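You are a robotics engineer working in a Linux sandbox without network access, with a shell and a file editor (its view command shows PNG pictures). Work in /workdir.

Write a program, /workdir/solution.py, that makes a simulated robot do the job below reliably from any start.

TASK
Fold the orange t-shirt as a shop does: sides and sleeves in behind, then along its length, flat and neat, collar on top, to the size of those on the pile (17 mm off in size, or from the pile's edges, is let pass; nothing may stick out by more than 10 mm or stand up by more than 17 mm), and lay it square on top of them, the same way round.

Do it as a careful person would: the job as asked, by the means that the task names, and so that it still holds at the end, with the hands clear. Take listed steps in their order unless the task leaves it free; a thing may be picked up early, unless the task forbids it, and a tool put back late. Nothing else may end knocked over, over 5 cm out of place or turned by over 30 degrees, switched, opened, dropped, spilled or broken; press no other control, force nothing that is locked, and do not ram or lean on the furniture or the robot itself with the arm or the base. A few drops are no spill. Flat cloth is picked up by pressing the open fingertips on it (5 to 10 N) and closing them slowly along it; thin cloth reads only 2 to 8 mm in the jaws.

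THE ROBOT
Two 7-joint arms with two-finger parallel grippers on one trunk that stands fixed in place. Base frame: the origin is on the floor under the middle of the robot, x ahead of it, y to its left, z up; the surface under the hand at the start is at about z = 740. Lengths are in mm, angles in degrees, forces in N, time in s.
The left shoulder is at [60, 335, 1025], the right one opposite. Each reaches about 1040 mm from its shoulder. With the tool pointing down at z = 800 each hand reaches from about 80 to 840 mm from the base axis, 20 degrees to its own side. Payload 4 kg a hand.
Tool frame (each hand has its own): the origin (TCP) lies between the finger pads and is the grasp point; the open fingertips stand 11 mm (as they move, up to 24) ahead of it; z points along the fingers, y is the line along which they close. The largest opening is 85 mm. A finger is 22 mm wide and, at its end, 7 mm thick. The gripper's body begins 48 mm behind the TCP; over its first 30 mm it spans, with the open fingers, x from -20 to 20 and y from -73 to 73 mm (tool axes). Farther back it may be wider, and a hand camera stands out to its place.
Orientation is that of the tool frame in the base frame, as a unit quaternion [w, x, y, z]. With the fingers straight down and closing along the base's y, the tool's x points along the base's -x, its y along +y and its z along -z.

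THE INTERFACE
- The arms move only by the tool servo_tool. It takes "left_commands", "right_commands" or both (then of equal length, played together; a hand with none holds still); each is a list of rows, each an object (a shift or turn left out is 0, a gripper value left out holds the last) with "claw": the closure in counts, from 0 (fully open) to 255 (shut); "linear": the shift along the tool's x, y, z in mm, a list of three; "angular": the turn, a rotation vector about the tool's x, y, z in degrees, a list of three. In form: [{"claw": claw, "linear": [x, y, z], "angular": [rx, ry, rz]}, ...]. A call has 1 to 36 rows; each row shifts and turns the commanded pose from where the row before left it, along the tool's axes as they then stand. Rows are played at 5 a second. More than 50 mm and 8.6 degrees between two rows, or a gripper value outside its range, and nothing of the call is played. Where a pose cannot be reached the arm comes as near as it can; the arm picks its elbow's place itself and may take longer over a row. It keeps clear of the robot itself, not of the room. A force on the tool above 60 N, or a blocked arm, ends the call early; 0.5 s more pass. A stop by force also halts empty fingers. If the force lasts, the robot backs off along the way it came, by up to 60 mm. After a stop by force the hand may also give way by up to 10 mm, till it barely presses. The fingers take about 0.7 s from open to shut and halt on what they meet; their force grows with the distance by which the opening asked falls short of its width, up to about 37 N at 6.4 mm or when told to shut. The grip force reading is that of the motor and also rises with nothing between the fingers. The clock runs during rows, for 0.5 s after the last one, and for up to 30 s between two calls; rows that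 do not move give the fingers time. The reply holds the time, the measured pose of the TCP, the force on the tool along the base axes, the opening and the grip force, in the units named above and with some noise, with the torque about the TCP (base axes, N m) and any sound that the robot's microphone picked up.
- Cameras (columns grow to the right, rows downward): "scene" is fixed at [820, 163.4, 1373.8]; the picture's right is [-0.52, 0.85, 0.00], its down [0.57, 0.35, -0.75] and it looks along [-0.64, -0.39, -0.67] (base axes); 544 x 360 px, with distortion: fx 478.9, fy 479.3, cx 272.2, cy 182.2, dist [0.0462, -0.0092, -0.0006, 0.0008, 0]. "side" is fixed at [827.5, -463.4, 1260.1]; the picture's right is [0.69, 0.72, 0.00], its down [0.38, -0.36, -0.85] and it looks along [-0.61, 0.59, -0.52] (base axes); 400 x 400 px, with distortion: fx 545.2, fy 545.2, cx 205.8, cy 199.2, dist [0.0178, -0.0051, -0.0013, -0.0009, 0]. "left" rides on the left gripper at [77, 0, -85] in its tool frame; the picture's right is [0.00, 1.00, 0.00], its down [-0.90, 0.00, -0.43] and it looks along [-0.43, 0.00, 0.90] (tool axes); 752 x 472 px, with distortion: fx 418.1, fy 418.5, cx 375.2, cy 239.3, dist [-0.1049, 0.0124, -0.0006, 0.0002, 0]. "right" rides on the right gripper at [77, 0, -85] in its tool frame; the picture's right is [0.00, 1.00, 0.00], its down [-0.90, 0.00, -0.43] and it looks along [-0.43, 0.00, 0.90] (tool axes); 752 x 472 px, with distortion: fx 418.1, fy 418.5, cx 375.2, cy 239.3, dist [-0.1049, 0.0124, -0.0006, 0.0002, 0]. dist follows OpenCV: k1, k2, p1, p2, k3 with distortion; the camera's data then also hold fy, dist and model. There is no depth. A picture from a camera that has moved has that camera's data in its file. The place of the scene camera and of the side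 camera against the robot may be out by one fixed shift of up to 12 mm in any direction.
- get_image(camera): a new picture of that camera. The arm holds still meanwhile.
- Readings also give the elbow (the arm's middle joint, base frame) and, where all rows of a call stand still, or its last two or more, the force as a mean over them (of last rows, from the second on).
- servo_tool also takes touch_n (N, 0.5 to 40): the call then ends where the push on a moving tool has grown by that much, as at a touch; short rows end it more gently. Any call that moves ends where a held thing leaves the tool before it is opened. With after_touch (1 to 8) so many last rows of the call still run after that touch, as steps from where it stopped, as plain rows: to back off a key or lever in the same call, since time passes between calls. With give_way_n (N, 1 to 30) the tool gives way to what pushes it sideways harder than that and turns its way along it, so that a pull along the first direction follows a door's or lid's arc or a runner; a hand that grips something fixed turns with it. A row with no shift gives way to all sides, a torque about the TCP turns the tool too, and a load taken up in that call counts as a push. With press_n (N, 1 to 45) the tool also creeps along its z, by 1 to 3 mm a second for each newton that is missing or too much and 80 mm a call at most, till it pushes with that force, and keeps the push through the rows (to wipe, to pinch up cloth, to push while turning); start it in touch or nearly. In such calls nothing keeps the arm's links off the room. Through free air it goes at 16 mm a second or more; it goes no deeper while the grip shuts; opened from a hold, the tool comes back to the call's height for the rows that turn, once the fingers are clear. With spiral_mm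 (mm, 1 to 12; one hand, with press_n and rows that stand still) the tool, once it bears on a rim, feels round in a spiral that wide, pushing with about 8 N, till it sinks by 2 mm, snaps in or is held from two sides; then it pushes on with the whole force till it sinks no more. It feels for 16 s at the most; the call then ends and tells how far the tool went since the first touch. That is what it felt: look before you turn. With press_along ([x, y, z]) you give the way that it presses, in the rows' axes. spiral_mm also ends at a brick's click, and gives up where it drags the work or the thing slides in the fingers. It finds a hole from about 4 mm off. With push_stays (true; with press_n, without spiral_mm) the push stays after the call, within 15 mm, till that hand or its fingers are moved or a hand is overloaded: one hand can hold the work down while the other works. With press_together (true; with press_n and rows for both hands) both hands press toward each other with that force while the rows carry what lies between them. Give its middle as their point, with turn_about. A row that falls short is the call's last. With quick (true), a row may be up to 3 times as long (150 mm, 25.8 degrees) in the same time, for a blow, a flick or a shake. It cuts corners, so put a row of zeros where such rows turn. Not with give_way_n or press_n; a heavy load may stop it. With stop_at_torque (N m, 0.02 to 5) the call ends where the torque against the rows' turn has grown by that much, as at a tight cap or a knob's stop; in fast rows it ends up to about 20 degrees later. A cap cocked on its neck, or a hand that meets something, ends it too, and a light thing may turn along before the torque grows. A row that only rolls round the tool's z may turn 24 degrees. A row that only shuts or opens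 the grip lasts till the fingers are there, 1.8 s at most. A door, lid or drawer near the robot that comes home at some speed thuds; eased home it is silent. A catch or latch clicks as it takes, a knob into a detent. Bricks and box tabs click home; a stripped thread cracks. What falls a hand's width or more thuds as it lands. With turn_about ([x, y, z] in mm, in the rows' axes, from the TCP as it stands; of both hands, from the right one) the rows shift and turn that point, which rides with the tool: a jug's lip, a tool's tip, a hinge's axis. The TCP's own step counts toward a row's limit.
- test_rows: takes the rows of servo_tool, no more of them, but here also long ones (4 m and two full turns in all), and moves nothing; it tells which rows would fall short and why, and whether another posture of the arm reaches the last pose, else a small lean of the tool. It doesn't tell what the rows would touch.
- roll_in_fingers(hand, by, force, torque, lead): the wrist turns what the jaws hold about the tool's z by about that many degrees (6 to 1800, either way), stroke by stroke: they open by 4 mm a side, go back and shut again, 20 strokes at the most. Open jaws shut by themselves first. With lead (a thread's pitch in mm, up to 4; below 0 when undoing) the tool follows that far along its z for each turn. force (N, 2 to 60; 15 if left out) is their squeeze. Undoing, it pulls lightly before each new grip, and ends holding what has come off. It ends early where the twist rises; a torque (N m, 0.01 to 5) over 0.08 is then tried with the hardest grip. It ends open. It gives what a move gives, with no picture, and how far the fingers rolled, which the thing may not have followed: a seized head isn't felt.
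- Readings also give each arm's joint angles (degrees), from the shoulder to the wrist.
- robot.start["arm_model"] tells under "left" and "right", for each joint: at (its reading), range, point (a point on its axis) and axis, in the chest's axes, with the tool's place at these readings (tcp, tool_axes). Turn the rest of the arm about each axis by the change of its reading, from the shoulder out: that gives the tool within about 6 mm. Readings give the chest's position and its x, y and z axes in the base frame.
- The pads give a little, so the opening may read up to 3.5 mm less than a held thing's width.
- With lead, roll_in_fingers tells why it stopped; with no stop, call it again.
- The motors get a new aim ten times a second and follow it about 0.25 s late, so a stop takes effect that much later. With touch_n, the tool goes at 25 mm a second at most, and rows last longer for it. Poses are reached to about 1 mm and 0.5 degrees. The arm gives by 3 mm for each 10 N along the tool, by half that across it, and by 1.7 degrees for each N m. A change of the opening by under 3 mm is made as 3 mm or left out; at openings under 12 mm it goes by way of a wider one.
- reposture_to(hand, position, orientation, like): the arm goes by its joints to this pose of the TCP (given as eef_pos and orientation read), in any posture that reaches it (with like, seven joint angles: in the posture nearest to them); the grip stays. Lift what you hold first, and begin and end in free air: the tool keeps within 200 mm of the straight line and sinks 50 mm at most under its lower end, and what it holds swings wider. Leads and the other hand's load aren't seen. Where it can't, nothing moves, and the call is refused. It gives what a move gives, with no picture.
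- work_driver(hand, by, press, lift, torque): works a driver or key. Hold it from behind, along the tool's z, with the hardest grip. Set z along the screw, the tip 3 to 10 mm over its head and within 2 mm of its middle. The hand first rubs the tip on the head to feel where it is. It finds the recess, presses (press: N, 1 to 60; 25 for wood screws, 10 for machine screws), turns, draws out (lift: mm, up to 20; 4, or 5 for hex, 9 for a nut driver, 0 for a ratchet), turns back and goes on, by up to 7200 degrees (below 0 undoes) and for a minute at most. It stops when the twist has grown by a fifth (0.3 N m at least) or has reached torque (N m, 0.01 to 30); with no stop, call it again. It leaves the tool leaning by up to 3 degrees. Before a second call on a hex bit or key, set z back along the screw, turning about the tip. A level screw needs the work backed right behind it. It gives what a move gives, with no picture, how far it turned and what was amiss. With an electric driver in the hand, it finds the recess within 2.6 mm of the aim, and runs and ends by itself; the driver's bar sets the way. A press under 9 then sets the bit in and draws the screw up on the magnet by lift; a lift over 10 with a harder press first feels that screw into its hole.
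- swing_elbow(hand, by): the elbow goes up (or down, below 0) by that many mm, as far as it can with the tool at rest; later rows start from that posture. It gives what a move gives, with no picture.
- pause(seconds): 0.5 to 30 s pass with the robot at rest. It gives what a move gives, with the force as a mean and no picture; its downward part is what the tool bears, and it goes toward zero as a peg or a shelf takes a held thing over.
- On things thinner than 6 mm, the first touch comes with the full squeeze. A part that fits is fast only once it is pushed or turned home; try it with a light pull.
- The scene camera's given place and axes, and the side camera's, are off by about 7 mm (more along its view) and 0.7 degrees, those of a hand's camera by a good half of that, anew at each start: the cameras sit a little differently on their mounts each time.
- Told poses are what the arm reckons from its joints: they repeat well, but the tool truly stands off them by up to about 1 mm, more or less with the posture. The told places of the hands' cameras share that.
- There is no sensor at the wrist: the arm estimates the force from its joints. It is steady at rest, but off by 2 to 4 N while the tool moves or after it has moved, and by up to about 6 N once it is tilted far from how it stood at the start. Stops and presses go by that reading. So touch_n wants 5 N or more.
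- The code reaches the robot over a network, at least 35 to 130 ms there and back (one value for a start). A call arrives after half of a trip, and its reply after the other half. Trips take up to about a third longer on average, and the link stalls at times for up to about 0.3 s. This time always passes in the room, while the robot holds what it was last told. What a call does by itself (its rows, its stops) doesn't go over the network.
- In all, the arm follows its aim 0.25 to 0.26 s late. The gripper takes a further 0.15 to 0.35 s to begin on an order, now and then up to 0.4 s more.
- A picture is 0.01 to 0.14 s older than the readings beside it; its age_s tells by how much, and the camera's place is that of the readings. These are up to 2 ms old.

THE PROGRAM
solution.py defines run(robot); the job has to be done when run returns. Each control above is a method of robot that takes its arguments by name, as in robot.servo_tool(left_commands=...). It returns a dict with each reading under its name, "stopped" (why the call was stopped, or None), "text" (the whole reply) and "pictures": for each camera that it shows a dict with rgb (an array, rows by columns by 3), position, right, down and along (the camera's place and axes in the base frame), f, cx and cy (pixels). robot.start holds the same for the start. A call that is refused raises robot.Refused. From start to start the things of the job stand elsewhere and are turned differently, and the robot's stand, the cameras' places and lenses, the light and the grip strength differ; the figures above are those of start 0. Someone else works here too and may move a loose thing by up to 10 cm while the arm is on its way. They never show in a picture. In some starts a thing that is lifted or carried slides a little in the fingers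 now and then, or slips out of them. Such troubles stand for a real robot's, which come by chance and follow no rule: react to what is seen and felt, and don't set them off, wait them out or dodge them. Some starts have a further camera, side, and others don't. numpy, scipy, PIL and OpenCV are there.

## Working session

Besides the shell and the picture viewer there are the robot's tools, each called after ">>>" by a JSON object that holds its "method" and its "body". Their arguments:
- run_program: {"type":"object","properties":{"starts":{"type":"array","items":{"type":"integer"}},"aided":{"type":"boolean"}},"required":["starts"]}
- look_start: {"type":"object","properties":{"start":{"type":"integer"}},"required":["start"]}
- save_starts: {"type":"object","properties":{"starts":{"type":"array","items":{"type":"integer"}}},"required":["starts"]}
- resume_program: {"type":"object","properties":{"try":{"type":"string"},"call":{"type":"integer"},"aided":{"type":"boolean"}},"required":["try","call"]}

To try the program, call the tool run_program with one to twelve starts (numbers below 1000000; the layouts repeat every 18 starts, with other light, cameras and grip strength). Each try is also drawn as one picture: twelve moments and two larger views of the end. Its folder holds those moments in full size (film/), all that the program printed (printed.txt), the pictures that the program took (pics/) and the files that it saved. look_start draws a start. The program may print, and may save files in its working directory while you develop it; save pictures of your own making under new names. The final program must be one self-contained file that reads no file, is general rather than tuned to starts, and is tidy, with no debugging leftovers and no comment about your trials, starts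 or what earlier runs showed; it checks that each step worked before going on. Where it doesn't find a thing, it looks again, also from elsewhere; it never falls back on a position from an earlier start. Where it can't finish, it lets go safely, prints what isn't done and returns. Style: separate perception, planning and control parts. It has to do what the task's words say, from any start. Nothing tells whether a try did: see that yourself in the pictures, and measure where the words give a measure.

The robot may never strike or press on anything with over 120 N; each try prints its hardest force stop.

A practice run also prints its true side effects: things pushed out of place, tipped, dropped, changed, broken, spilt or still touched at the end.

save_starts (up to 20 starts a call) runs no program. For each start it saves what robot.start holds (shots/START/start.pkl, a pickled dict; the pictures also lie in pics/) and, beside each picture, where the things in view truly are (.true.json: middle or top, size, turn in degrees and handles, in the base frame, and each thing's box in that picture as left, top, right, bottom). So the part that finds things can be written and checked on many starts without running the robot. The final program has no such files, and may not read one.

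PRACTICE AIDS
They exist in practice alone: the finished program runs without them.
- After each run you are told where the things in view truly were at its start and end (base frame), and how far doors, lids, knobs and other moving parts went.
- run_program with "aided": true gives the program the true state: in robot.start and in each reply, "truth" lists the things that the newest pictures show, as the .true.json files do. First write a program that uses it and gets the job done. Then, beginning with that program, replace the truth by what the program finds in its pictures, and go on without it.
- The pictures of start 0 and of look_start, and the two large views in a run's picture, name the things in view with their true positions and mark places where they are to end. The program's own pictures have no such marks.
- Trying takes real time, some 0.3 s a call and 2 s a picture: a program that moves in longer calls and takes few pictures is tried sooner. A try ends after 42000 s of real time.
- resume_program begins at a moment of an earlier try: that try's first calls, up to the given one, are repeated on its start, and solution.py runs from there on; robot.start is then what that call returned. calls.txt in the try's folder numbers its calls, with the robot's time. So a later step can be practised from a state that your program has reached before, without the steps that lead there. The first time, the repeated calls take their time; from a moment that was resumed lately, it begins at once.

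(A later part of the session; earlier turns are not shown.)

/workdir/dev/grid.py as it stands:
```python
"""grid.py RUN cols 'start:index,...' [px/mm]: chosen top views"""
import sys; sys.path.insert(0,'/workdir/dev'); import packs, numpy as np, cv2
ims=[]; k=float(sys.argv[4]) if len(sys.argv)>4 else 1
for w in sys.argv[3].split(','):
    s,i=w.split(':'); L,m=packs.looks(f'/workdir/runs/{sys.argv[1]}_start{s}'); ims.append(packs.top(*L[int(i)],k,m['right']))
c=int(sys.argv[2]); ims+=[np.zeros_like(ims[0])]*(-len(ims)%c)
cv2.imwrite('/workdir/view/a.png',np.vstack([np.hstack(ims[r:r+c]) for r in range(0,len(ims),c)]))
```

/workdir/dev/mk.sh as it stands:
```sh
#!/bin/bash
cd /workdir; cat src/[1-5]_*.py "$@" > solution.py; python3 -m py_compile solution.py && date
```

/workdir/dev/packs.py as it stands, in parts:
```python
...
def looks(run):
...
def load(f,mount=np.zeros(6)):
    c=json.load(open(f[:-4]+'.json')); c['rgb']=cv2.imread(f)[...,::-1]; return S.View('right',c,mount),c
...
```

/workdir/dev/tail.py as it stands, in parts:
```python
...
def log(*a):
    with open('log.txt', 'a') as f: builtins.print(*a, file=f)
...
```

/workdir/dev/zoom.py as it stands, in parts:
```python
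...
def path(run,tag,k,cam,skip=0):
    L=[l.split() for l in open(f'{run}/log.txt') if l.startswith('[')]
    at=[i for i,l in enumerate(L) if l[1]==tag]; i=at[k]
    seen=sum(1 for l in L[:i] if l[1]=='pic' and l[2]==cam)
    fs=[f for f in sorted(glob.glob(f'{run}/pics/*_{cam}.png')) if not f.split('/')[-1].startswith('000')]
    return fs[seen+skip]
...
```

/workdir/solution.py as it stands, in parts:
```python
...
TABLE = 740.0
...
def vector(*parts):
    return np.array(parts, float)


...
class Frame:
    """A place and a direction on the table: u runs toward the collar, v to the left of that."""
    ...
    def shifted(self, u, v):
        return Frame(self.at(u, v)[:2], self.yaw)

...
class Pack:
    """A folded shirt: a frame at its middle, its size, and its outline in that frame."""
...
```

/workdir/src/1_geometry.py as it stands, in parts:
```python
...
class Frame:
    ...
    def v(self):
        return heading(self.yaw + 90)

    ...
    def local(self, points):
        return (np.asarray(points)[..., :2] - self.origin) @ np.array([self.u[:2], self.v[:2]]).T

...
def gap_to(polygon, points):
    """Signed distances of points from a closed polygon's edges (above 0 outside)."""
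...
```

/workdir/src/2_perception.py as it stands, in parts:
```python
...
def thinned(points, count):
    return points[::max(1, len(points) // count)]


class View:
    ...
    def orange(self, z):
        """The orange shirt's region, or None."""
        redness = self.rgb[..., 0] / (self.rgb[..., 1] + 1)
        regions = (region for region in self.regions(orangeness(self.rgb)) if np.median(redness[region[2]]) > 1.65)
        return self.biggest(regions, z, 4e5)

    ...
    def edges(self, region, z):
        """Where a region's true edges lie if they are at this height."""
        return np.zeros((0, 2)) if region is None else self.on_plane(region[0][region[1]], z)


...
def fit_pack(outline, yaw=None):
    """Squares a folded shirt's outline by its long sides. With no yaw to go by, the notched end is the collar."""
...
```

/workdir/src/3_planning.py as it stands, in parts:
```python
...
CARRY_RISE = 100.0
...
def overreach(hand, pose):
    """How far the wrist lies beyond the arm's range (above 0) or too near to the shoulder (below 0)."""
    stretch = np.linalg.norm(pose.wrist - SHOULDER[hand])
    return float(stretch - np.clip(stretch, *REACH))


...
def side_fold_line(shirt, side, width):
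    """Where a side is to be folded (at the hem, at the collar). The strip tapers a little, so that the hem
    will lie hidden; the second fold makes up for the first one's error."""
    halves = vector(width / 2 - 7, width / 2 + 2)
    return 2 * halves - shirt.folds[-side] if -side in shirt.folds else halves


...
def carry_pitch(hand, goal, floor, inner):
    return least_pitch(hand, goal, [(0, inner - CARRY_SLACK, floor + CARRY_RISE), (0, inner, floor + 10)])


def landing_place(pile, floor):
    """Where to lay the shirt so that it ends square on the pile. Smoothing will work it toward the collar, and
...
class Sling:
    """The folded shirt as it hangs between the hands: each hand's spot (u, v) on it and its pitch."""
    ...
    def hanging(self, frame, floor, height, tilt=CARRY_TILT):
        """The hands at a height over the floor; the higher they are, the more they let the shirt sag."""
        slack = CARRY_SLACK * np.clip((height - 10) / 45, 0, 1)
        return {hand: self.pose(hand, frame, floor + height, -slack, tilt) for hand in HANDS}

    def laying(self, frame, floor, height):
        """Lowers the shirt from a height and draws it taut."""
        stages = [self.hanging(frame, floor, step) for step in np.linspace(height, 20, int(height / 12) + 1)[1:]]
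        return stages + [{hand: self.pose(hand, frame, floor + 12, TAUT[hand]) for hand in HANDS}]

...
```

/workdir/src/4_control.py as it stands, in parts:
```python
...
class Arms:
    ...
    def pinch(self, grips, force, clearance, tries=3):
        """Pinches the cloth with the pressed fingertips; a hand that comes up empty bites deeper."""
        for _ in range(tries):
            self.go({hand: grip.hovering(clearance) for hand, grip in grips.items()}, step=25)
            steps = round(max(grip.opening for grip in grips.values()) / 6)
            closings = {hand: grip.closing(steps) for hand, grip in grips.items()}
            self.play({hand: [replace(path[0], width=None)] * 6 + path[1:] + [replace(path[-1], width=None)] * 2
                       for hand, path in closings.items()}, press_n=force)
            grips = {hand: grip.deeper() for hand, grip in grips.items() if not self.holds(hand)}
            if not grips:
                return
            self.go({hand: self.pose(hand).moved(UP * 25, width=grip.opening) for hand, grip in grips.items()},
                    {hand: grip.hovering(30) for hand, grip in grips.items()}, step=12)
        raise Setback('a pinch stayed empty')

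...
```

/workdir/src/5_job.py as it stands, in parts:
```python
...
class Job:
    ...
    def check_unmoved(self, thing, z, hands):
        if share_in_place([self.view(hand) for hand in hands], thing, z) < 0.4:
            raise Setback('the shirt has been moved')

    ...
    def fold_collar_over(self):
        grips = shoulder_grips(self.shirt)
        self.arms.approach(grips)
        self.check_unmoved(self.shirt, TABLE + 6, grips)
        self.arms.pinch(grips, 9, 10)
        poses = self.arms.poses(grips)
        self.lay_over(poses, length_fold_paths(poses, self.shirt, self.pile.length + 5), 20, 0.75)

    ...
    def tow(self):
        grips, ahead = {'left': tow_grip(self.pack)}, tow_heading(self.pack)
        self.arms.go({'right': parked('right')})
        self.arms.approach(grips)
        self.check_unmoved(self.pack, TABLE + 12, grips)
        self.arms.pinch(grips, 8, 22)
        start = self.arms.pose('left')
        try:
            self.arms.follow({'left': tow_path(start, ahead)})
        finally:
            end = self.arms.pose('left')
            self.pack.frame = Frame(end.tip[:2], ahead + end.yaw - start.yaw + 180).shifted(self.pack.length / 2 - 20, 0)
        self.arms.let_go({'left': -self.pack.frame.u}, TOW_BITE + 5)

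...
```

```bash
cd /workdir && cat > dev/unmoved.py <<'E'
import sys,glob,re,json; sys.path.insert(0,'/workdir'); sys.path.insert(0,'/workdir/dev')
import numpy as np, cv2, solution as S, packs
for run in sorted(glob.glob('/workdir/runs/01[34]_start*')):
    L,m=packs.looks(run); txt=open(run+'/log.txt').read()
    mm=re.search(r"'left': array\(\[(.*?)\]\)",txt); m['left']=np.array(list(map(float,mm[1].split(','))))
    table=[x for x in L if np.linalg.norm(x[1][0].origin-x[2][0].origin)>80 and abs(x[1][0].yaw)<25]
    if not table: continue
    f,p,pile=table[0]; v=packs.load(f,m['right'])[0]; pk=S.fit_pack(v.edges(v.orange(751),751),p[0].yaw)
    n=int(f.split('/')[-1][:3]); later=[g for g in sorted(glob.glob(run+'/pics/*.png')) if int(g.split('/')[-1][:3])>n and g.endswith(('left.png','right.png'))][1:3]
    vs=[packs.load(g,m[g[:-4].split('_')[-1]])[0] for g in later]
    for w in vs: w.jaws_open=False
    out=[]
    for z in (752,758,764):
        pts=np.vstack([w.edges(w.orange(z),z) for w in vs])
        def share(sh,tol): return np.mean(np.abs(S.gap_to(S.thinned(pk.outline,150),pk.frame.local(S.thinned(pts,200))+sh))<tol)
        out.append('%.2f %.2f'%(share(0,9),share(0,12)))
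        if z==752: mv='moved30: '+' '.join('%.2f'%share(np.array(s),12) for s in ((30,0),(-30,0),(0,30),(0,-30)))
    print(run[-11:],' | '.join(out),mv)
E
python3 dev/unmoved.py
```

```text
013_start37 0.74 0.79 | 0.84 0.84 | 0.84 0.84 moved30: 0.79 0.75 0.00 0.00
013_start39 0.82 0.82 | 0.85 0.85 | 0.82 0.85 moved30: 0.78 0.82 0.00 0.00
013_start41 0.71 0.78 | 0.86 0.86 | 0.86 0.86 moved30: 0.72 0.75 0.00 0.00
013_start42 0.86 0.88 | 0.88 0.88 | 0.88 0.88 moved30: 0.78 0.88 0.00 0.00
013_start44 0.75 0.84 | 0.86 0.86 | 0.73 0.83 moved30: 0.76 0.81 0.01 0.01
013_start45 0.78 0.80 | 0.84 0.84 | 0.83 0.84 moved30: 0.77 0.78 0.00 0.00
013_start46 0.67 0.76 | 0.83 0.83 | 0.83 0.83 moved30: 0.75 0.76 0.00 0.00
013_start49 0.75 0.80 | 0.90 0.90 | 0.85 0.90 moved30: 0.73 0.76 0.00 0.00
013_start50 0.62 0.77 | 0.85 0.85 | 0.85 0.85 moved30: 0.67 0.78 0.00 0.00
013_start52 0.63 0.65 | 0.74 0.78 | 0.78 0.78 moved30: 0.64 0.63 0.02 0.00
013_start54 0.89 0.92 | 0.90 0.92 | 0.80 0.90 moved30: 0.69 0.83 0.11 0.07
014_start55 0.59 0.62 | 0.66 0.68 | 0.68 0.68 moved30: 0.59 0.62 0.01 0.00
014_start57 0.74 0.82 | 0.88 0.88 | 0.81 0.88 moved30: 0.78 0.88 0.00 0.00
014_start65 0.79 0.79 | 0.85 0.85 | 0.85 0.85 moved30: 0.72 0.79 0.00 0.00
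014_start68 0.97 0.97 | 1.00 1.00 | 0.95 0.95 moved30: 0.74 0.91 0.00 0.03
014_start70 0.69 0.70 | 0.79 0.85 | 0.85 0.85 moved30: 0.64 0.69 0.00 0.00
014_start72 0.86 0.93 | 0.93 0.93 | 0.83 0.90 moved30: 0.51 0.67 0.26 0.22
```

```bash
cd /workdir && python3 - <<'E'
import sys; sys.path.insert(0,'dev'); from ed import *
sub('src/5_job.py', """        self.check_unmoved(self.pack, TABLE + 12, grips)
        self.arms.pinch_stack""", """        self.check_unmoved(self.pack, TABLE + 18, grips)
        self.arms.pinch_stack""")
sub('src/4_control.py', "[replace(path[-1], width=None)] * 2", "[replace(path[-1], width=None)] * 6")
sub('src/3_planning.py', "halves = vector(width / 2 - 7, width / 2 + 2)", "halves = vector(width / 2 - 8, width / 2 + 1)")
sub('src/5_job.py', "self.pile.length + 5), 20, 0.75)", "self.pile.length + 3), 20, 0.75)")
E
dev/mk.sh dev/tail.py; grep -n "\* 6" solution.py
```

```text
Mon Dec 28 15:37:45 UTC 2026
641:        grip = Grip(Pose(place, frame.yaw + 270 * side, frame.v * side * 6).tipped(frame.u, 3.5), frame.u, SHOULDER_BITE + 20)
925:            self.play({hand: [replace(path[0], width=None)] * 6 + path[1:] + [replace(path[-1], width=None)] * 6
```

>>> {"method": "run_program", "body": {"starts": [56,58,59,61,66,71], "aided": true}}

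```text
start 56: the program ran to its end; ended at 245 s after 125 calls; force stops 0; side effects: none; picture: runs/015_start56/film.png
truly, at the start (base frame, mm): orange t-shirt middle [502.0, 16.0, 742.0], its own corners (two of the hem, then the upper outer ends) [[252.0, -121.0, 742.0], [292.0, 209.0, 742.0], [646.0, 253.0, 743.0], [586.0, -248.0, 743.0]], the middle of its top edge [703.0, -8.0, 742.0], 100% lying open
truly, at the end (base frame, mm): orange t-shirt middle [373.0, -456.0, 794.0], its own corners (two of the hem, then the upper outer ends) [[432.0, -401.0, 791.0], [448.0, -441.0, 790.0], [402.0, -433.0, 786.0], [426.0, -476.0, 799.0]], the middle of its top edge [470.0, -403.0, 783.0], 26% lying open; folded blue t-shirt middle [385.0, -451.0, 771.0], turned -64.0 degrees; folded teal t-shirt middle [392.0, -446.0, 750.0], turned -67.0 degrees
STOP 17 measure_pile stopped in row 23 (right hand): the force on the tool changed by as mu
FOLDS [283.9   4.9] -1.6 -1 [81.  85.4]
FOLDS [283.3   7.6] -1.0 -1 1 [81.3 88. ] [82.7 93.7]
PACK [363.9   7.1] 179.2  232 x 174 top 33
PACK [472.5  34.5] 4.3  230 x 175 top 36
PACK [-3.3 -0.1] -0.4  226 x 181 top 34
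PACK [-1.1  0. ] 0.1  228 x 185 top 32
MAP med 26 max 35 at [  1.6 -45.8]
The shirt measures 228 x 185 mm, the pile 221 x 181 mm; its edges are up to 4 mm off and it stands up by 9 mm.
The folded shirt lies on the pile.
i1.00 i1.00 i1.00 i1.00 i0.79 l0.00 l0.00 a0.00

start 58: the program ran to its end; ended at 298 s after 158 calls; force stops 0; side effects: none; picture: runs/015_start58/film.png
truly, at the start (base frame, mm): orange t-shirt middle [484.0, -41.0, 742.0], its own corners (two of the hem, then the upper outer ends) [[276.0, -236.0, 742.0], [233.0, 94.0, 742.0], [566.0, 224.0, 743.0], [630.0, -277.0, 743.0]], the middle of its top edge [685.0, -15.0, 742.0], 100% lying open; folded blue t-shirt middle [407.0, -445.0, 771.0], turned -102.0 degrees; folded teal t-shirt middle [417.0, -446.0, 750.0], turned -105.0 degrees
truly, at the end (base frame, mm): orange t-shirt middle [397.0, -442.0, 795.0], its own corners (two of the hem, then the upper outer ends) [[486.0, -445.0, 796.0], [475.0, -473.0, 791.0], [444.0, -409.0, 802.0], [408.0, -396.0, 791.0]], the middle of its top edge [502.0, -460.0, 783.0], 26% lying open; folded blue t-shirt middle [407.0, -445.0, 771.0], turned -102.0 degrees; folded teal t-shirt middle [417.0, -446.0, 750.0], turned -105.0 degrees; glazed planter middle [835.0, 490.0, 825.0], turned -90.0 degrees
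STOP 16 measure_pile stopped in row 22 (right hand): the force on the tool changed by as mu
FOLDS [278.4   5.3] -1.1 1 [76.7 92.2]
FOLDS [278.4   0.8] -0.9 1 -1 [80.4 93.5] [82.5 90.5]
PACK [362.6  -0.7] 178.6  221 x 178 top 39
PACK [475.6  16.4] -1.0  226 x 177 top 39
PACK [-1.9 -4.6] -0.6  225 x 182 top 35
PACK [-0.7 -3.3] 0.5  225 x 185 top 37
MAP med 24 max 36 at [-20.9  26.2]
PACK [-0.8 -3.1] 0.4  226 x 184 top 34
MAP med 23 max 35 at [ 4.2 23.3]
PACK [-1.  -2.7] 0.7  226 x 184 top 35
MAP med 23 max 34 at [-18.5  21.8]
The shirt measures 226 x 184 mm, the pile 219 x 179 mm; its edges are up to 5 mm off and it stands up by 11 mm.
The folded shirt lies on the pile.
i0.97 i1.00 i0.98 i0.86 i0.87 l0.00 l0.00 a0.00

start 59: the program ran to its end; ended at 237 s after 123 calls; force stops 0; side effects: none; picture: runs/015_start59/film.png
truly, at the start (base frame, mm): orange t-shirt middle [506.0, 164.0, 742.0], its own corners (two of the hem, then the upper outer ends) [[248.0, 43.0, 742.0], [309.0, 370.0, 742.0], [664.0, 391.0, 742.0], [572.0, -105.0, 743.0]], the middle of its top edge [705.0, 127.0, 742.0], 100% lying open; folded blue t-shirt middle [484.0, -319.0, 771.0], turned -89.0 degrees; folded teal t-shirt middle [494.0, -316.0, 750.0], turned -92.0 degrees; glazed planter middle [835.0, 590.0, 825.0], turned -90.0 degrees
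truly, at the end (base frame, mm): orange t-shirt middle [471.0, -319.0, 794.0], its own corners (two of the hem, then the upper outer ends) [[555.0, -298.0, 792.0], [550.0, -326.0, 791.0], [498.0, -343.0, 791.0], [497.0, -360.0, 795.0]], the middle of its top edge [584.0, -316.0, 783.0], 26% lying open; folded blue t-shirt middle [484.0, -319.0, 771.0], turned -89.0 degrees; folded teal t-shirt middle [495.0, -316.0, 750.0], turned -92.0 degrees
STOP 16 measure_pile stopped in row 24 (right hand): the force on the tool changed by as mu
FOLDS [290.5   8.4] -0.7 -1 [91.9 88.6]
FOLDS [285.7   0.5] 1.3 -1 1 [87.6 89.2] [78.3 90.5]
PACK [361.1  -1.7] -177.5  231 x 183 top 38
PACK [468.9  39.7] 6.9  231 x 178 top 38
PACK [-2.1 -0.5] -0.4  231 x 185 top 38
PACK [-0.8 -0.6] -0.5  233 x 184 top 31
MAP med 25 max 34 at [-100.1   30.8]
The shirt measures 233 x 184 mm, the pile 223 x 181 mm; its edges are up to 6 mm off and it stands up by 9 mm.
The folded shirt lies on the pile.
i1.00 i1.00 i1.00 i0.92 i0.82 l0.00 l0.00 a0.00

start 61: the program ran to its end; ended at 238 s after 122 calls; force stops 0; side effects: none; picture: runs/015_start61/film.png
truly, at the start (base frame, mm): orange t-shirt middle [506.0, 168.0, 742.0], its own corners (two of the hem, then the upper outer ends) [[246.0, 50.0, 742.0], [312.0, 376.0, 742.0], [668.0, 393.0, 743.0], [569.0, -102.0, 743.0]], the middle of its top edge [705.0, 128.0, 742.0], 100% lying open; folded blue t-shirt middle [357.0, -231.0, 771.0], turned -95.0 degrees; folded teal t-shirt middle [367.0, -232.0, 750.0], turned -97.0 degrees
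truly, at the end (base frame, mm): orange t-shirt middle [348.0, -229.0, 795.0], its own corners (two of the hem, then the upper outer ends) [[438.0, -210.0, 793.0], [434.0, -250.0, 793.0], [377.0, -251.0, 794.0], [377.0, -279.0, 795.0]], the middle of its top edge [454.0, -231.0, 783.0], 25% lying open; folded blue t-shirt middle [357.0, -230.0, 771.0], turned -95.0 degrees; folded teal t-shirt middle [366.0, -232.0, 750.0], turned -97.0 degrees
STOP 15 measure_pile stopped in row 22 (right hand): the force on the tool changed by as mu
FOLDS [287.5  54.4] -1.4 -1 [79.9 85.9]
FOLDS [284.3  50.4] -0.3 -1 1 [81.3 86.6] [84.7 93.7]
PACK [361.8  55.9] -179.7  228 x 177 top 34
PACK [465.9  88.1] 4.5  225 x 178 top 35
PACK [-0.8 -1.8] -0.4  223 x 182 top 39
PACK [1.1 1.2] 0.4  223 x 185 top 30
MAP med 27 max 31 at [  8.3 -40. ]
The shirt measures 223 x 185 mm, the pile 220 x 180 mm; its edges are up to 4 mm off and it stands up by 4 mm.
The folded shirt lies on the pile.
i1.00 i1.00 i1.00 i0.94 i0.79 l0.00 l0.00 a0.00

start 66: the program ran to its end; ended at 235 s after 118 calls; force stops 0; side effects: none; picture: runs/015_start66/film.png
truly, at the start (base frame, mm): orange t-shirt middle [501.0, 66.0, 742.0], its own corners (two of the hem, then the upper outer ends) [[254.0, -77.0, 742.0], [287.0, 254.0, 742.0], [641.0, 305.0, 743.0], [590.0, -197.0, 743.0]], the middle of its top edge [703.0, 45.0, 742.0], 100% lying open; folded blue t-shirt middle [410.0, -430.0, 771.0], turned -117.0 degrees; folded teal t-shirt middle [419.0, -426.0, 750.0], turned -120.0 degrees
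truly, at the end (base frame, mm): orange t-shirt middle [402.0, -425.0, 794.0], its own corners (two of the hem, then the upper outer ends) [[485.0, -444.0, 791.0], [465.0, -472.0, 792.0], [449.0, -394.0, 797.0], [413.0, -483.0, 795.0]], the middle of its top edge [486.0, -469.0, 783.0], 26% lying open; folded blue t-shirt middle [411.0, -430.0, 771.0], turned -117.0 degrees; folded teal t-shirt middle [419.0, -426.0, 750.0], turned -120.0 degrees; glazed planter middle [835.0, 490.0, 825.0], turned -90.0 degrees
STOP 13 measure_pile stopped in row 22 (right hand): the force on the tool changed by as mu
FOLDS [286.5   3.3] -0.2 -1 [89.1 86.5]
FOLDS [280.8  -0.2] 1.4 -1 1 [88.3 87.4] [79.8 90.3]
PACK [359.1  -1.2] -176.7  231 x 182 top 36
PACK [468.3  39.4] 5.1  230 x 181 top 38
PACK [-8.2 -2.4] -0.0  214 x 183 top 36
PACK [-5.8 -0.4] 1.4  220 x 184 top 30
MAP med 26 max 31 at [-92.   16.2]
The shirt measures 220 x 184 mm, the pile 221 x 180 mm; its edges are up to 8 mm off and it stands up by 5 mm.
The folded shirt lies on the pile.
i1.00 i1.00 i1.00 i1.00 i0.84 l0.00 l0.04 a0.00

start 71: the program ran to its end; ended at 222 s after 120 calls; force stops 0; side effects: none; picture: runs/015_start71/film.png
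truly, at the start (base frame, mm): orange t-shirt middle [536.0, 105.0, 742.0], its own corners (two of the hem, then the upper outer ends) [[326.0, -88.0, 742.0], [286.0, 243.0, 742.0], [620.0, 369.0, 743.0], [680.0, -132.0, 743.0]], the middle of its top edge [737.0, 129.0, 742.0], 100% lying open; folded blue t-shirt middle [437.0, -347.0, 771.0], turned -110.0 degrees; folded teal t-shirt middle [446.0, -344.0, 750.0], turned -113.0 degrees
truly, at the end (base frame, mm): orange t-shirt middle [427.0, -343.0, 793.0], its own corners (two of the hem, then the upper outer ends) [[512.0, -352.0, 792.0], [498.0, -380.0, 791.0], [451.0, -377.0, 791.0], [443.0, -392.0, 794.0]], the middle of its top edge [530.0, -372.0, 783.0], 25% lying open; folded blue t-shirt middle [437.0, -347.0, 771.0], turned -110.0 degrees; folded teal t-shirt middle [446.0, -344.0, 750.0], turned -113.0 degrees
STOP 13 measure_pile stopped in row 23 (right hand): the force on the tool changed by as mu
FOLDS [289.    6.5] -1.1 -1 [89.7 87.6]
FOLDS [285.1   3.1] 0.2 -1 1 [90. 88.] [74.4 91.5]
PACK [361.   -0.3] -177.4  233 x 178 top 36
PACK [471.1  39.4] 4.4  226 x 177 top 38
PACK [-3.3  0.2] -0.1  220 x 181 top 32
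PACK [-1.3  0.4] 0.3  222 x 183 top 30
MAP med 24 max 32 at [ 11.8 -31.7]
The shirt measures 222 x 183 mm, the pile 222 x 180 mm; its edges are up to 2 mm off and it stands up by 8 mm.
The folded shirt lies on the pile.
i1.00 i1.00 i1.00 i1.00 i0.84 l0.00 l0.01 a0.00
```

```bash
cd /workdir && python3 dev/grid.py 015 3 '56:-1,58:-1,59:-1,61:-1,66:-1,71:-1' 1.5; for d in runs/015_start*; do awk -v d=$d '/^\[/{h=$2; p=($0~/press/)} /^      left/{for(i=1;i<=NF;i++) {if($i=="w") wl=$(i+1); if($i=="g") gl=$(i+1)}} /^      right/{for(i=1;i<=NF;i++) {if($i=="w") wr=$(i+1); if($i=="g") gr=$(i+1)}; if(nx){s=s sprintf(">%s/%s | ",wl,wr); nx=0} if(h=="pinch"&&p) {s=s sprintf("%s(%d) %s(%d)", wl, gl, wr, gr); nx=1}} END{print substr(d,6), s}' $d/log.txt; done | cut -c1-200;  grep -c "TEXT.*\(meet\|leant\|out of reach\)" runs/015_*/log.txt
```

```text
015_start56 4.4(11) 3.7(8)>4.4/3.7 | 3.0(41) 3.0(41)>3.0/3.0 | 3.7(41) 5.9(7)>3.7/3.3 | 6.7(5) 85.1(0)>3.7/85.1 | 
015_start58 3.1(23) 2.3(22)>3.1/2.3 | 5.7(2) 3.1(23)>4.0/2.7 | 5.7(15) 3.1(22)>5.2/3.1 | 6.3(4) 85.3(0)>4.0/85.3 | 
015_start59 2.5(27) 3.1(26)>1.9/2.8 | 2.8(30) 2.8(29)>2.8/2.8 | 8.1(8) 7.8(4)>7.1/7.1 | 6.8(4) 85.2(0)>4.0/85.2 | 
015_start61 3.2(30) 3.6(12)>3.2/3.6 | 3.6(15) 2.4(42)>3.2/2.4 | 4.1(42) 2.8(41)>4.1/2.4 | 6.9(5) 85.3(0)>3.6/85.3 | 
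015_start66 1.9(43) 3.0(41)>1.9/3.0 | 3.0(44) 2.2(43)>3.0/1.9 | 8.1(7) 3.3(34)>4.4/3.3 | 4.1(40) 85.1(0)>3.7/85.1 | 
015_start71 2.0(29) 3.3(29)>2.0/2.6 | 2.6(29) 2.6(29)>2.6/2.6 | 6.9(4) 6.9(3)>3.6/2.6 | 5.9(5) 85.1(0)>5.3/85.1 | 
runs/015_start56/log.txt:0
runs/015_start58/log.txt:0
runs/015_start59/log.txt:0
runs/015_start61/log.txt:0
runs/015_start66/log.txt:0
runs/015_start71/log.txt:0
```

View /workdir/view/a.png

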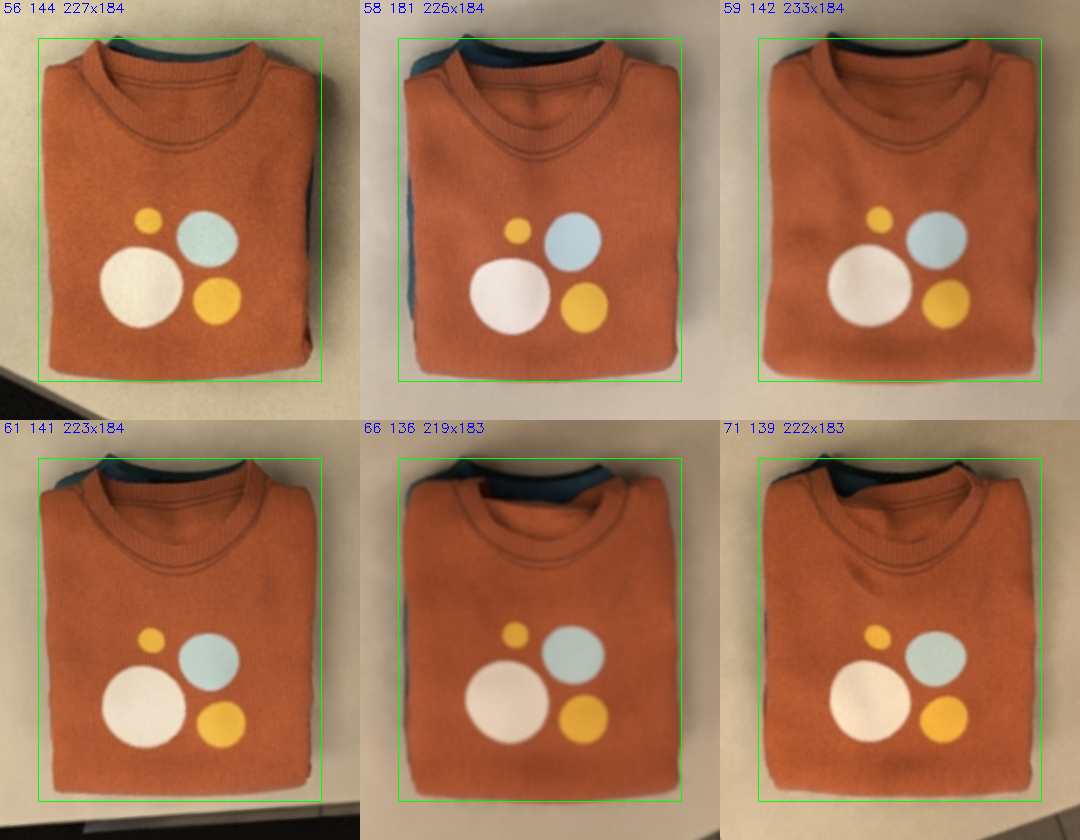

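```bash
cd /workdir && grep -A3 "share_astray" runs/015_start66/log.txt | cut -c1-150 | head -3; grep -B1 "share_astray" runs/01[45]_start{66,71,57,65,56,59,61}/log.txt 2>/dev/null | grep TRUTH | cut -c1-110; python3 - <<'E'
import sys; sys.path.insert(0,'dev'); from ed import *
sub('src/3_planning.py', '''        """Lowers the shirt from a height and draws it taut."""
        stages = [self.hanging(frame, floor, step) for step in np.linspace(height, 20, int(height / 12) + 1)[1:]]
''', '''        """Lowers the shirt from a height and draws it taut. The collar droops and lands first: the hands go
        toward it before that and back after it, so that it is drawn out flat."""
        stages = [self.hanging(frame.shifted(np.interp(step, [28, 64, CARRY_RISE], [0, 18, 0]), 0), floor, step)
                  for step in np.linspace(height, 20, int(height / 9) + 1)[1:]]
''')
E
dev/mk.sh dev/tail.py; python3 - <<'E'
import sys; sys.path.insert(0,'/workdir')
import solution as S, numpy as np
L={0:(442,-524,-30),1:(451,-435,-27),11:(503,-468,-6),13:(537,-482,29),16:(545,-359,-22),7:(357,-230,-5)}
for k,(x,y,a) in L.items():
    p=S.Pack(S.Frame(np.array([x,y],float),a),221,180,None); g=S.landing_place(p,778)
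    sl=S.Sling({'left':(-1,52),'right':(-4,-50)},{h:S.carry_pitch(h,g,778,54) for h in S.HANDS})
    print(k,[(int(np.linalg.norm(st['left'].lean)),int(S.overreach('left',st['left'])),int(S.overreach('right',st['right']))) for st in sl.laying(g,778,100)])
E
```

```text
share_astray 0.00
[83] set_down t=176.7 real=2715 rows=9 stop=None
      left [ 431.4 -377.3  795.3] yaw 154 lean [13.7 27.8] F [-0.9, -3.0, 4.3] w 6.3 g 16.8 [44, 77, -38, 27, 9, 66, -26]
runs/015_start66/log.txt-      TRUTH top 904.0 mid [399.0, -427.0, 853.0] neck [478.0, -466.0, 815.0] own [[48
runs/015_start71/log.txt-      TRUTH top 902.0 mid [430.0, -343.0, 854.0] neck [524.0, -369.0, 825.0] own [[51
runs/014_start57/log.txt-      TRUTH top 909.0 mid [391.0, -470.0, 857.0] neck [491.0, -481.0, 828.0] own [[47
runs/014_start65/log.txt-      TRUTH top 907.0 mid [492.0, -463.0, 854.0] neck [585.0, -473.0, 819.0] own [[57
runs/015_start56/log.txt-      TRUTH top 905.0 mid [372.0, -456.0, 857.0] neck [459.0, -405.0, 822.0] own [[43
runs/015_start59/log.txt-      TRUTH top 906.0 mid [472.0, -319.0, 857.0] neck [572.0, -316.0, 824.0] own [[55
runs/015_start61/log.txt-      TRUTH top 908.0 mid [348.0, -231.0, 858.0] neck [444.0, -233.0, 820.0] own [[43
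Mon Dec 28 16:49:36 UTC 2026
0 [(53, 0, 0), (55, 0, 0), (57, 0, 0), (57, 3, 0), (57, 6, 0), (57, 3, 0), (57, 0, 0), (53, 0, 0), (50, 0, 0), (48, 0, 0), (48, 0, 0), (47, 0, 0)]
1 [(52, 0, 0), (55, 0, 0), (56, 1, 0), (56, 4, 0), (56, 7, 0), (56, 4, 0), (56, 0, 0), (52, 0, 0), (49, 0, 0), (46, 0, 0), (45, 0, 0), (44, 0, 0)]
11 [(44, 0, 0), (44, 0, 0), (45, 0, 0), (45, 0, 0), (45, 0, 0), (45, 0, 0), (44, 0, 0), (42, 0, 0), (41, 0, 0), (40, 0, 0), (39, 0, 0), (38, 0, 0)]
13 [(36, 0, 0), (36, 0, 0), (35, 0, 0), (35, 0, 0), (35, 0, 0), (35, 0, 0), (34, 0, 0), (34, 0, 0), (33, 0, 0), (33, 0, 0), (32, 0, 0), (31, 0, 0)]
16 [(52, 0, 0), (55, 0, 0), (56, 1, 0), (56, 5, 0), (56, 8, 0), (56, 4, 0), (56, 1, 0), (52, 0, 0), (48, 0, 0), (44, 0, 0), (44, 0, 0), (42, 0, 0)]
7 [(29, 0, 0), (29, 0, 0), (29, 0, 0), (29, 0, 0), (29, 0, 0), (29, 0, 0), (29, 0, 0), (29, 0, 0), (29, 0, 0), (29, 0, 0), (29, 0, 0), (29, 0, 0)]
```

```bash
cd /workdir && python3 - <<'E'
import sys; sys.path.insert(0,'dev'); from ed import *
sub('src/3_planning.py', "np.interp(step, [28, 64, CARRY_RISE], [0, 18, 0])", "np.interp(step, [28, 70, CARRY_RISE], [0, 18, 0])")
E
dev/mk.sh dev/tail.py
```

```text
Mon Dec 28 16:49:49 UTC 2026
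```

>>> {"method": "run_program", "body": {"starts": [66,71,65,67,90,73], "aided": true}}

```text
start 66: the program ran to its end; ended at 236 s after 118 calls; force stops 0; side effects: none; picture: runs/016_start66/film.png
truly, at the start (base frame, mm): orange t-shirt middle [501.0, 66.0, 742.0], its own corners (two of the hem, then the upper outer ends) [[254.0, -77.0, 742.0], [287.0, 254.0, 742.0], [641.0, 305.0, 743.0], [590.0, -197.0, 743.0]], the middle of its top edge [703.0, 45.0, 742.0], 100% lying open; folded blue t-shirt middle [410.0, -430.0, 771.0], turned -117.0 degrees; folded teal t-shirt middle [419.0, -426.0, 750.0], turned -120.0 degrees
truly, at the end (base frame, mm): orange t-shirt middle [405.0, -428.0, 794.0], its own corners (two of the hem, then the upper outer ends) [[486.0, -444.0, 791.0], [469.0, -477.0, 790.0], [414.0, -481.0, 790.0], [410.0, -482.0, 804.0]], the middle of its top edge [501.0, -478.0, 783.0], 26% lying open; folded blue t-shirt middle [411.0, -430.0, 771.0], turned -117.0 degrees; folded teal t-shirt middle [419.0, -426.0, 750.0], turned -120.0 degrees; glazed planter middle [835.0, 490.0, 825.0], turned -90.0 degrees
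STOP 13 measure_pile stopped in row 23 (right hand): the force on the tool changed by as mu
FOLDS [285.3   3.6] 0.2 -1 [91.  91.3]
FOLDS [282.4   2.8] 0.7 -1 1 [89.5 92.7] [81.  89.2]
PACK [362.9  -1.8] -178.2  231 x 181 top 39
PACK [469.   36.4] 8.9  227 x 179 top 41
PACK [ 0.9 -0.4] -0.2  226 x 183 top 35
PACK [3.6 0.1] 0.6  229 x 186 top 32
MAP med 30 max 38 at [  1. -33.]
The shirt measures 229 x 186 mm, the pile 222 x 181 mm; its edges are up to 7 mm off and it stands up by 8 mm.
The folded shirt lies on the pile.
i1.00 i1.00 i1.00 i1.00 i0.85 l0.00 l0.07 a0.00

start 71: the program ran to its end; ended at 231 s after 120 calls; force stops 0; side effects: none; picture: runs/016_start71/film.png
truly, at the start (base frame, mm): orange t-shirt middle [536.0, 105.0, 742.0], its own corners (two of the hem, then the upper outer ends) [[326.0, -88.0, 742.0], [286.0, 243.0, 742.0], [620.0, 369.0, 743.0], [680.0, -132.0, 743.0]], the middle of its top edge [737.0, 129.0, 742.0], 100% lying open; folded blue t-shirt middle [437.0, -347.0, 771.0], turned -110.0 degrees; folded teal t-shirt middle [446.0, -344.0, 750.0], turned -113.0 degrees
truly, at the end (base frame, mm): orange t-shirt middle [430.0, -345.0, 794.0], its own corners (two of the hem, then the upper outer ends) [[510.0, -350.0, 790.0], [500.0, -379.0, 796.0], [426.0, -418.0, 793.0], [449.0, -385.0, 798.0]], the middle of its top edge [536.0, -380.0, 783.0], 26% lying open; folded blue t-shirt middle [437.0, -346.0, 771.0], turned -110.0 degrees; folded teal t-shirt middle [446.0, -343.0, 750.0], turned -113.0 degrees
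STOP 13 measure_pile stopped in row 24 (right hand): the force on the tool changed by as mu
FOLDS [289.2   5.9] -0.7 -1 [92.8 86.2]
FOLDS [283.9   1.6] 0.7 -1 1 [92.3 86.9] [73.3 90.4]
PACK [356.   -3.1] -178.0  233 x 178 top 39
PACK [465.6  37.4] 9.6  230 x 172 top 41
PACK [ 2.7 -0.1] -0.8  227 x 182 top 34
PACK [4.8 2. ] -0.1  230 x 182 top 32
MAP med 28 max 37 at [  6.4 -41.7]
The shirt measures 230 x 182 mm, the pile 222 x 181 mm; its edges are up to 9 mm off and it stands up by 9 mm.
The folded shirt lies on the pile.
i1.00 i1.00 i1.00 i1.00 i0.82 l0.00 l0.00 a0.00

start 65: the program ran to its end; ended at 235 s after 121 calls; force stops 0; side effects: none; picture: runs/016_start65/film.png
truly, at the start (base frame, mm): orange t-shirt middle [528.0, 53.0, 742.0], its own corners (two of the hem, then the upper outer ends) [[297.0, -114.0, 742.0], [296.0, 219.0, 742.0], [641.0, 306.0, 743.0], [644.0, -199.0, 743.0]], the middle of its top edge [731.0, 54.0, 742.0], 100% lying open; folded blue t-shirt middle [503.0, -468.0, 771.0], turned -96.0 degrees; folded teal t-shirt middle [513.0, -470.0, 750.0], turned -99.0 degrees
truly, at the end (base frame, mm): orange t-shirt middle [497.0, -465.0, 795.0], its own corners (two of the hem, then the upper outer ends) [[575.0, -448.0, 792.0], [577.0, -490.0, 792.0], [526.0, -498.0, 791.0], [525.0, -516.0, 801.0]], the middle of its top edge [605.0, -476.0, 783.0], 26% lying open; folded blue t-shirt middle [503.0, -468.0, 771.0], turned -96.0 degrees; folded teal t-shirt middle [513.0, -470.0, 750.0], turned -99.0 degrees
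STOP 13 measure_pile stopped in row 24 (right hand): the force on the tool changed by as mu
FOLDS [291.9   6.8] -1.0 -1 [90.4 91.2]
FOLDS [288.2  -0.3] 1.0 -1 1 [85.4 92.8] [78.2 89.2]
PACK [365.9   1. ] -178.4  228 x 184 top 35
PACK [472.   37.7] 5.7  230 x 179 top 36
PACK [1.6 0.8] 0.4  221 x 188 top 38
PACK [4.3 1.4] 1.3  225 x 191 top 31
MAP med 27 max 33 at [-43.3 -66.9]
The shirt measures 225 x 191 mm, the pile 222 x 181 mm; its edges are up to 8 mm off and it stands up by 6 mm.
The folded shirt lies on the pile.
i1.00 i1.00 i1.00 i1.00 i0.85 l0.00 l0.00 a0.00

start 67: the program ran to its end; ended at 237 s after 121 calls; force stops 0; side effects: none; picture: runs/016_start67/film.png
truly, at the start (base frame, mm): orange t-shirt middle [527.0, 83.0, 742.0], its own corners (two of the hem, then the upper outer ends) [[272.0, -44.0, 742.0], [325.0, 285.0, 742.0], [680.0, 314.0, 743.0], [600.0, -184.0, 743.0]], the middle of its top edge [727.0, 51.0, 742.0], 100% lying open; folded blue t-shirt middle [537.0, -481.0, 771.0], turned -61.0 degrees
truly, at the end (base frame, mm): orange t-shirt middle [533.0, -483.0, 795.0], its own corners (two of the hem, then the upper outer ends) [[599.0, -417.0, 790.0], [614.0, -445.0, 791.0], [561.0, -484.0, 790.0], [578.0, -504.0, 797.0]], the middle of its top edge [624.0, -435.0, 783.0], 25% lying open; folded blue t-shirt middle [537.0, -481.0, 771.0], turned -61.0 degrees; folded teal t-shirt middle [543.0, -477.0, 750.0], turned -64.0 degrees
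STOP 13 measure_pile stopped in row 24 (right hand): the force on the tool changed by as mu
FOLDS [287.3   6.1] -0.6 -1 [92.6 93.3]
FOLDS [283.5   3.9] 0.5 -1 1 [91.1 94.1] [78.5 84.4]
PACK [366.1  -2. ] 178.4  225 x 181 top 38
PACK [471.1  24.1] 6.4  225 x 175 top 36
PACK [1.3 0.5] 0.0  216 x 185 top 34
PACK [5.6 0.9] 1.2  224 x 185 top 31
MAP med 30 max 36 at [-41.4  60.5]
The shirt measures 224 x 185 mm, the pile 222 x 181 mm; its edges are up to 6 mm off and it stands up by 6 mm.
The folded shirt lies on the pile.
i1.00 i1.00 i1.00 i1.00 i0.89 l0.00 l0.15 a0.00

start 90: the program ran to its end; ended at 248 s after 124 calls; force stops 0; side effects: none; picture: runs/016_start90/film.png
truly, at the start (base frame, mm): orange t-shirt middle [488.0, -122.0, 742.0], its own corners (two of the hem, then the upper outer ends) [[292.0, -329.0, 742.0], [229.0, -2.0, 742.0], [553.0, 148.0, 743.0], [648.0, -348.0, 743.0]], the middle of its top edge [687.0, -83.0, 742.0], 100% lying open; folded blue t-shirt middle [442.0, -524.0, 771.0], turned -120.0 degrees; folded teal t-shirt middle [450.0, -521.0, 750.0], turned -123.0 degrees
truly, at the end (base frame, mm): orange t-shirt middle [444.0, -518.0, 796.0], its own corners (two of the hem, then the upper outer ends) [[533.0, -536.0, 792.0], [506.0, -576.0, 793.0], [484.0, -485.0, 800.0], [496.0, -475.0, 792.0]], the middle of its top edge [533.0, -569.0, 783.0], 24% lying open; folded blue t-shirt middle [442.0, -522.0, 771.0], turned -120.0 degrees; folded teal t-shirt middle [451.0, -519.0, 750.0], turned -123.0 degrees; glazed planter middle [835.0, 390.0, 825.0], turned -90.0 degrees
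STOP 15 measure_pile stopped in row 23 (right hand): the force on the tool changed by as mu
FOLDS [288.3  -4.5] 1.1 1 [88.8 87.2]
FOLDS [284.2  -6.8] 0.3 1 -1 [89.6 89.7] [84.8 87.9]
PACK [362.3  -0.4] -180.0  228 x 183 top 38
PACK [471.2  34.8] 5.6  225 x 180 top 38
PACK [ 9.5 -0.6] 1.0  208 x 186 top 41
PACK [12.1  3.6] 2.9  213 x 185 top 37
MAP med 29 max 39 at [-32.9  21.7]
The shirt measures 213 x 185 mm, the pile 223 x 181 mm; its edges are up to 17 mm off and it stands up by 10 mm.
Stopped: that is more than is let pass. Not done: making it flat and square.
i1.00 i1.00 i1.00 i0.90 i0.91 l0.00 l0.00 a0.00

start 73: the program ran to its end; ended at 232 s after 120 calls; force stops 0; side effects: none; picture: runs/016_start73/film.png
truly, at the start (base frame, mm): orange t-shirt middle [452.0, 63.0, 742.0], its own corners (two of the hem, then the upper outer ends) [[229.0, -115.0, 742.0], [212.0, 218.0, 742.0], [554.0, 321.0, 743.0], [580.0, -183.0, 743.0]], the middle of its top edge [655.0, 74.0, 742.0], 100% lying open; folded blue t-shirt middle [451.0, -435.0, 771.0], turned -117.0 degrees; folded teal t-shirt middle [460.0, -431.0, 750.0], turned -119.0 degrees
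truly, at the end (base frame, mm): orange t-shirt middle [452.0, -432.0, 794.0], its own corners (two of the hem, then the upper outer ends) [[529.0, -461.0, 791.0], [516.0, -495.0, 792.0], [470.0, -470.0, 791.0], [464.0, -491.0, 795.0]], the middle of its top edge [548.0, -469.0, 783.0], 25% lying open; folded blue t-shirt middle [452.0, -434.0, 771.0], turned -117.0 degrees; folded teal t-shirt middle [460.0, -431.0, 750.0], turned -119.0 degrees
STOP 13 measure_pile stopped in row 24 (right hand): the force on the tool changed by as mu
FOLDS [271.  -22.8] 3.6 -1 [67.2 90.4]
FOLDS [270.9 -14.6] 2.9 -1 1 [71.8 90.5] [91.7 96.7]
PACK [355.1  -2.9] -177.5  226 x 183 top 35
PACK [468.3  38.9] 4.3  227 x 183 top 35
PACK [5.6 1.2] 2.6  220 x 189 top 35
PACK [8.8 2.4] 2.6  224 x 188 top 31
MAP med 28 max 35 at [ -5.5 -34. ]
The shirt measures 224 x 188 mm, the pile 221 x 180 mm; its edges are up to 10 mm off and it stands up by 7 mm.
The folded shirt lies on the pile.
i1.00 i1.00 i1.00 i0.91 i0.88 l0.00 l0.05 a0.00
```

```bash
cd /workdir && python3 dev/grid.py 016 4 '66:-1,71:-1,65:-1,67:-1,73:-1,90:1,90:2,90:-1' 1.3; grep -A8 "share_astray" runs/016_start90/log.txt | cut -c1-170;  grep -B1 "share_astray" runs/016_start*/log.txt runs/014_start72/log.txt | grep TRUTH | cut -c1-30,40-90,150-260
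```

```text
share_astray 0.00
[87] set_down t=184.6 real=2857 rows=12 stop=None
      left [ 467.4 -469.8  793.1] yaw 157 lean [10.3 50.8] F [-1.5, -1.8, 6.3] w 6.3 g 16.1 [39, 89, -68, 28, 28, 44, -21]
      right [ 410.8 -565.2  792.8] yaw -210 lean [-14.7 -26.1] F [-0.5, -0.6, 3.3] w 7.2 g 9.5 [-76, 48, -34, 101, -5, 47, 24]
[88] set_down t=187.4 real=3035 rows=10 stop=None
      left [ 467.4 -469.8  792.9] yaw 157 lean [10.3 50.8] F [-1.1, -1.8, 7.0] w 6.3 g 16.6 [39, 89, -68, 28, 28, 44, -21]
      right [ 383.1 -613.8  849.1] yaw -210 lean [-15. -26.] F [-0.2, -0.6, -1.6] w 40.5 g 0.1 [-82, 44, -35, 94, -4, 60, 25]
[89] set_down t=189.3 real=3124 rows=5 stop=None
      left [ 467.4 -469.8  793. ] yaw 157 lean [10.3 50.8] F [-1.1, -1.8, 6.8] w 6.3 g 16.3 [39, 89, -68, 28, 28, 44, -21]
runs/016_start65/log.txt-     p 907.0 mid [488.0, -465.0, 852.0] neck [589.0, -47-490, 845], [520, -497, 869]] corners [[416, -546, 845], [576, -556, 859], [569, -384, 838], [420, -373, 847]]
runs/016_start66/log.txt-     p 906.0 mid [401.0, -427.0, 856.0] neck [494.0, -47-472, 865], [418, -464, 874]] corners [[301, -481, 845], [459, -537, 865], [516, -390, 852], [358, -324, 860]]
runs/016_start67/log.txt-     p 907.0 mid [527.0, -486.0, 854.0] neck [605.0, -43-489, 837], [567, -494, 868]] corners [[427, -454, 862], [509, -594, 856], [630, -519, 831], [564, -370, 857]]
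runs/016_start71/log.txt-     p 905.0 mid [425.0, -345.0, 855.0] neck [516.0, -37-391, 886], [448, -374, 863]] corners [[327, -397, 844], [494, -451, 854], [537, -302, 851], [380, -243, 879]]
runs/016_start73/log.txt-     p 907.0 mid [446.0, -428.0, 851.0] neck [527.0, -46-459, 843], [467, -474, 871]] corners [[348, -480, 855], [499, -536, 855], [544, -380, 824], [411, -322, 853]]
runs/016_start90/log.txt-     p 906.0 mid [437.0, -516.0, 852.0] neck [512.0, -56-500, 879], [485, -491, 878]] corners [[341, -559, 835], [459, -626, 840], [547, -483, 835], [411, -406, 847]]
runs/014_start72/log.txt-     p 896.0 mid [437.0, -514.0, 850.0] neck [517.0, -56-513, 861], [469, -491, 873]] corners [[342, -559, 827], [485, -623, 883], [550, -489, 838], [421, -403, 856]]
```

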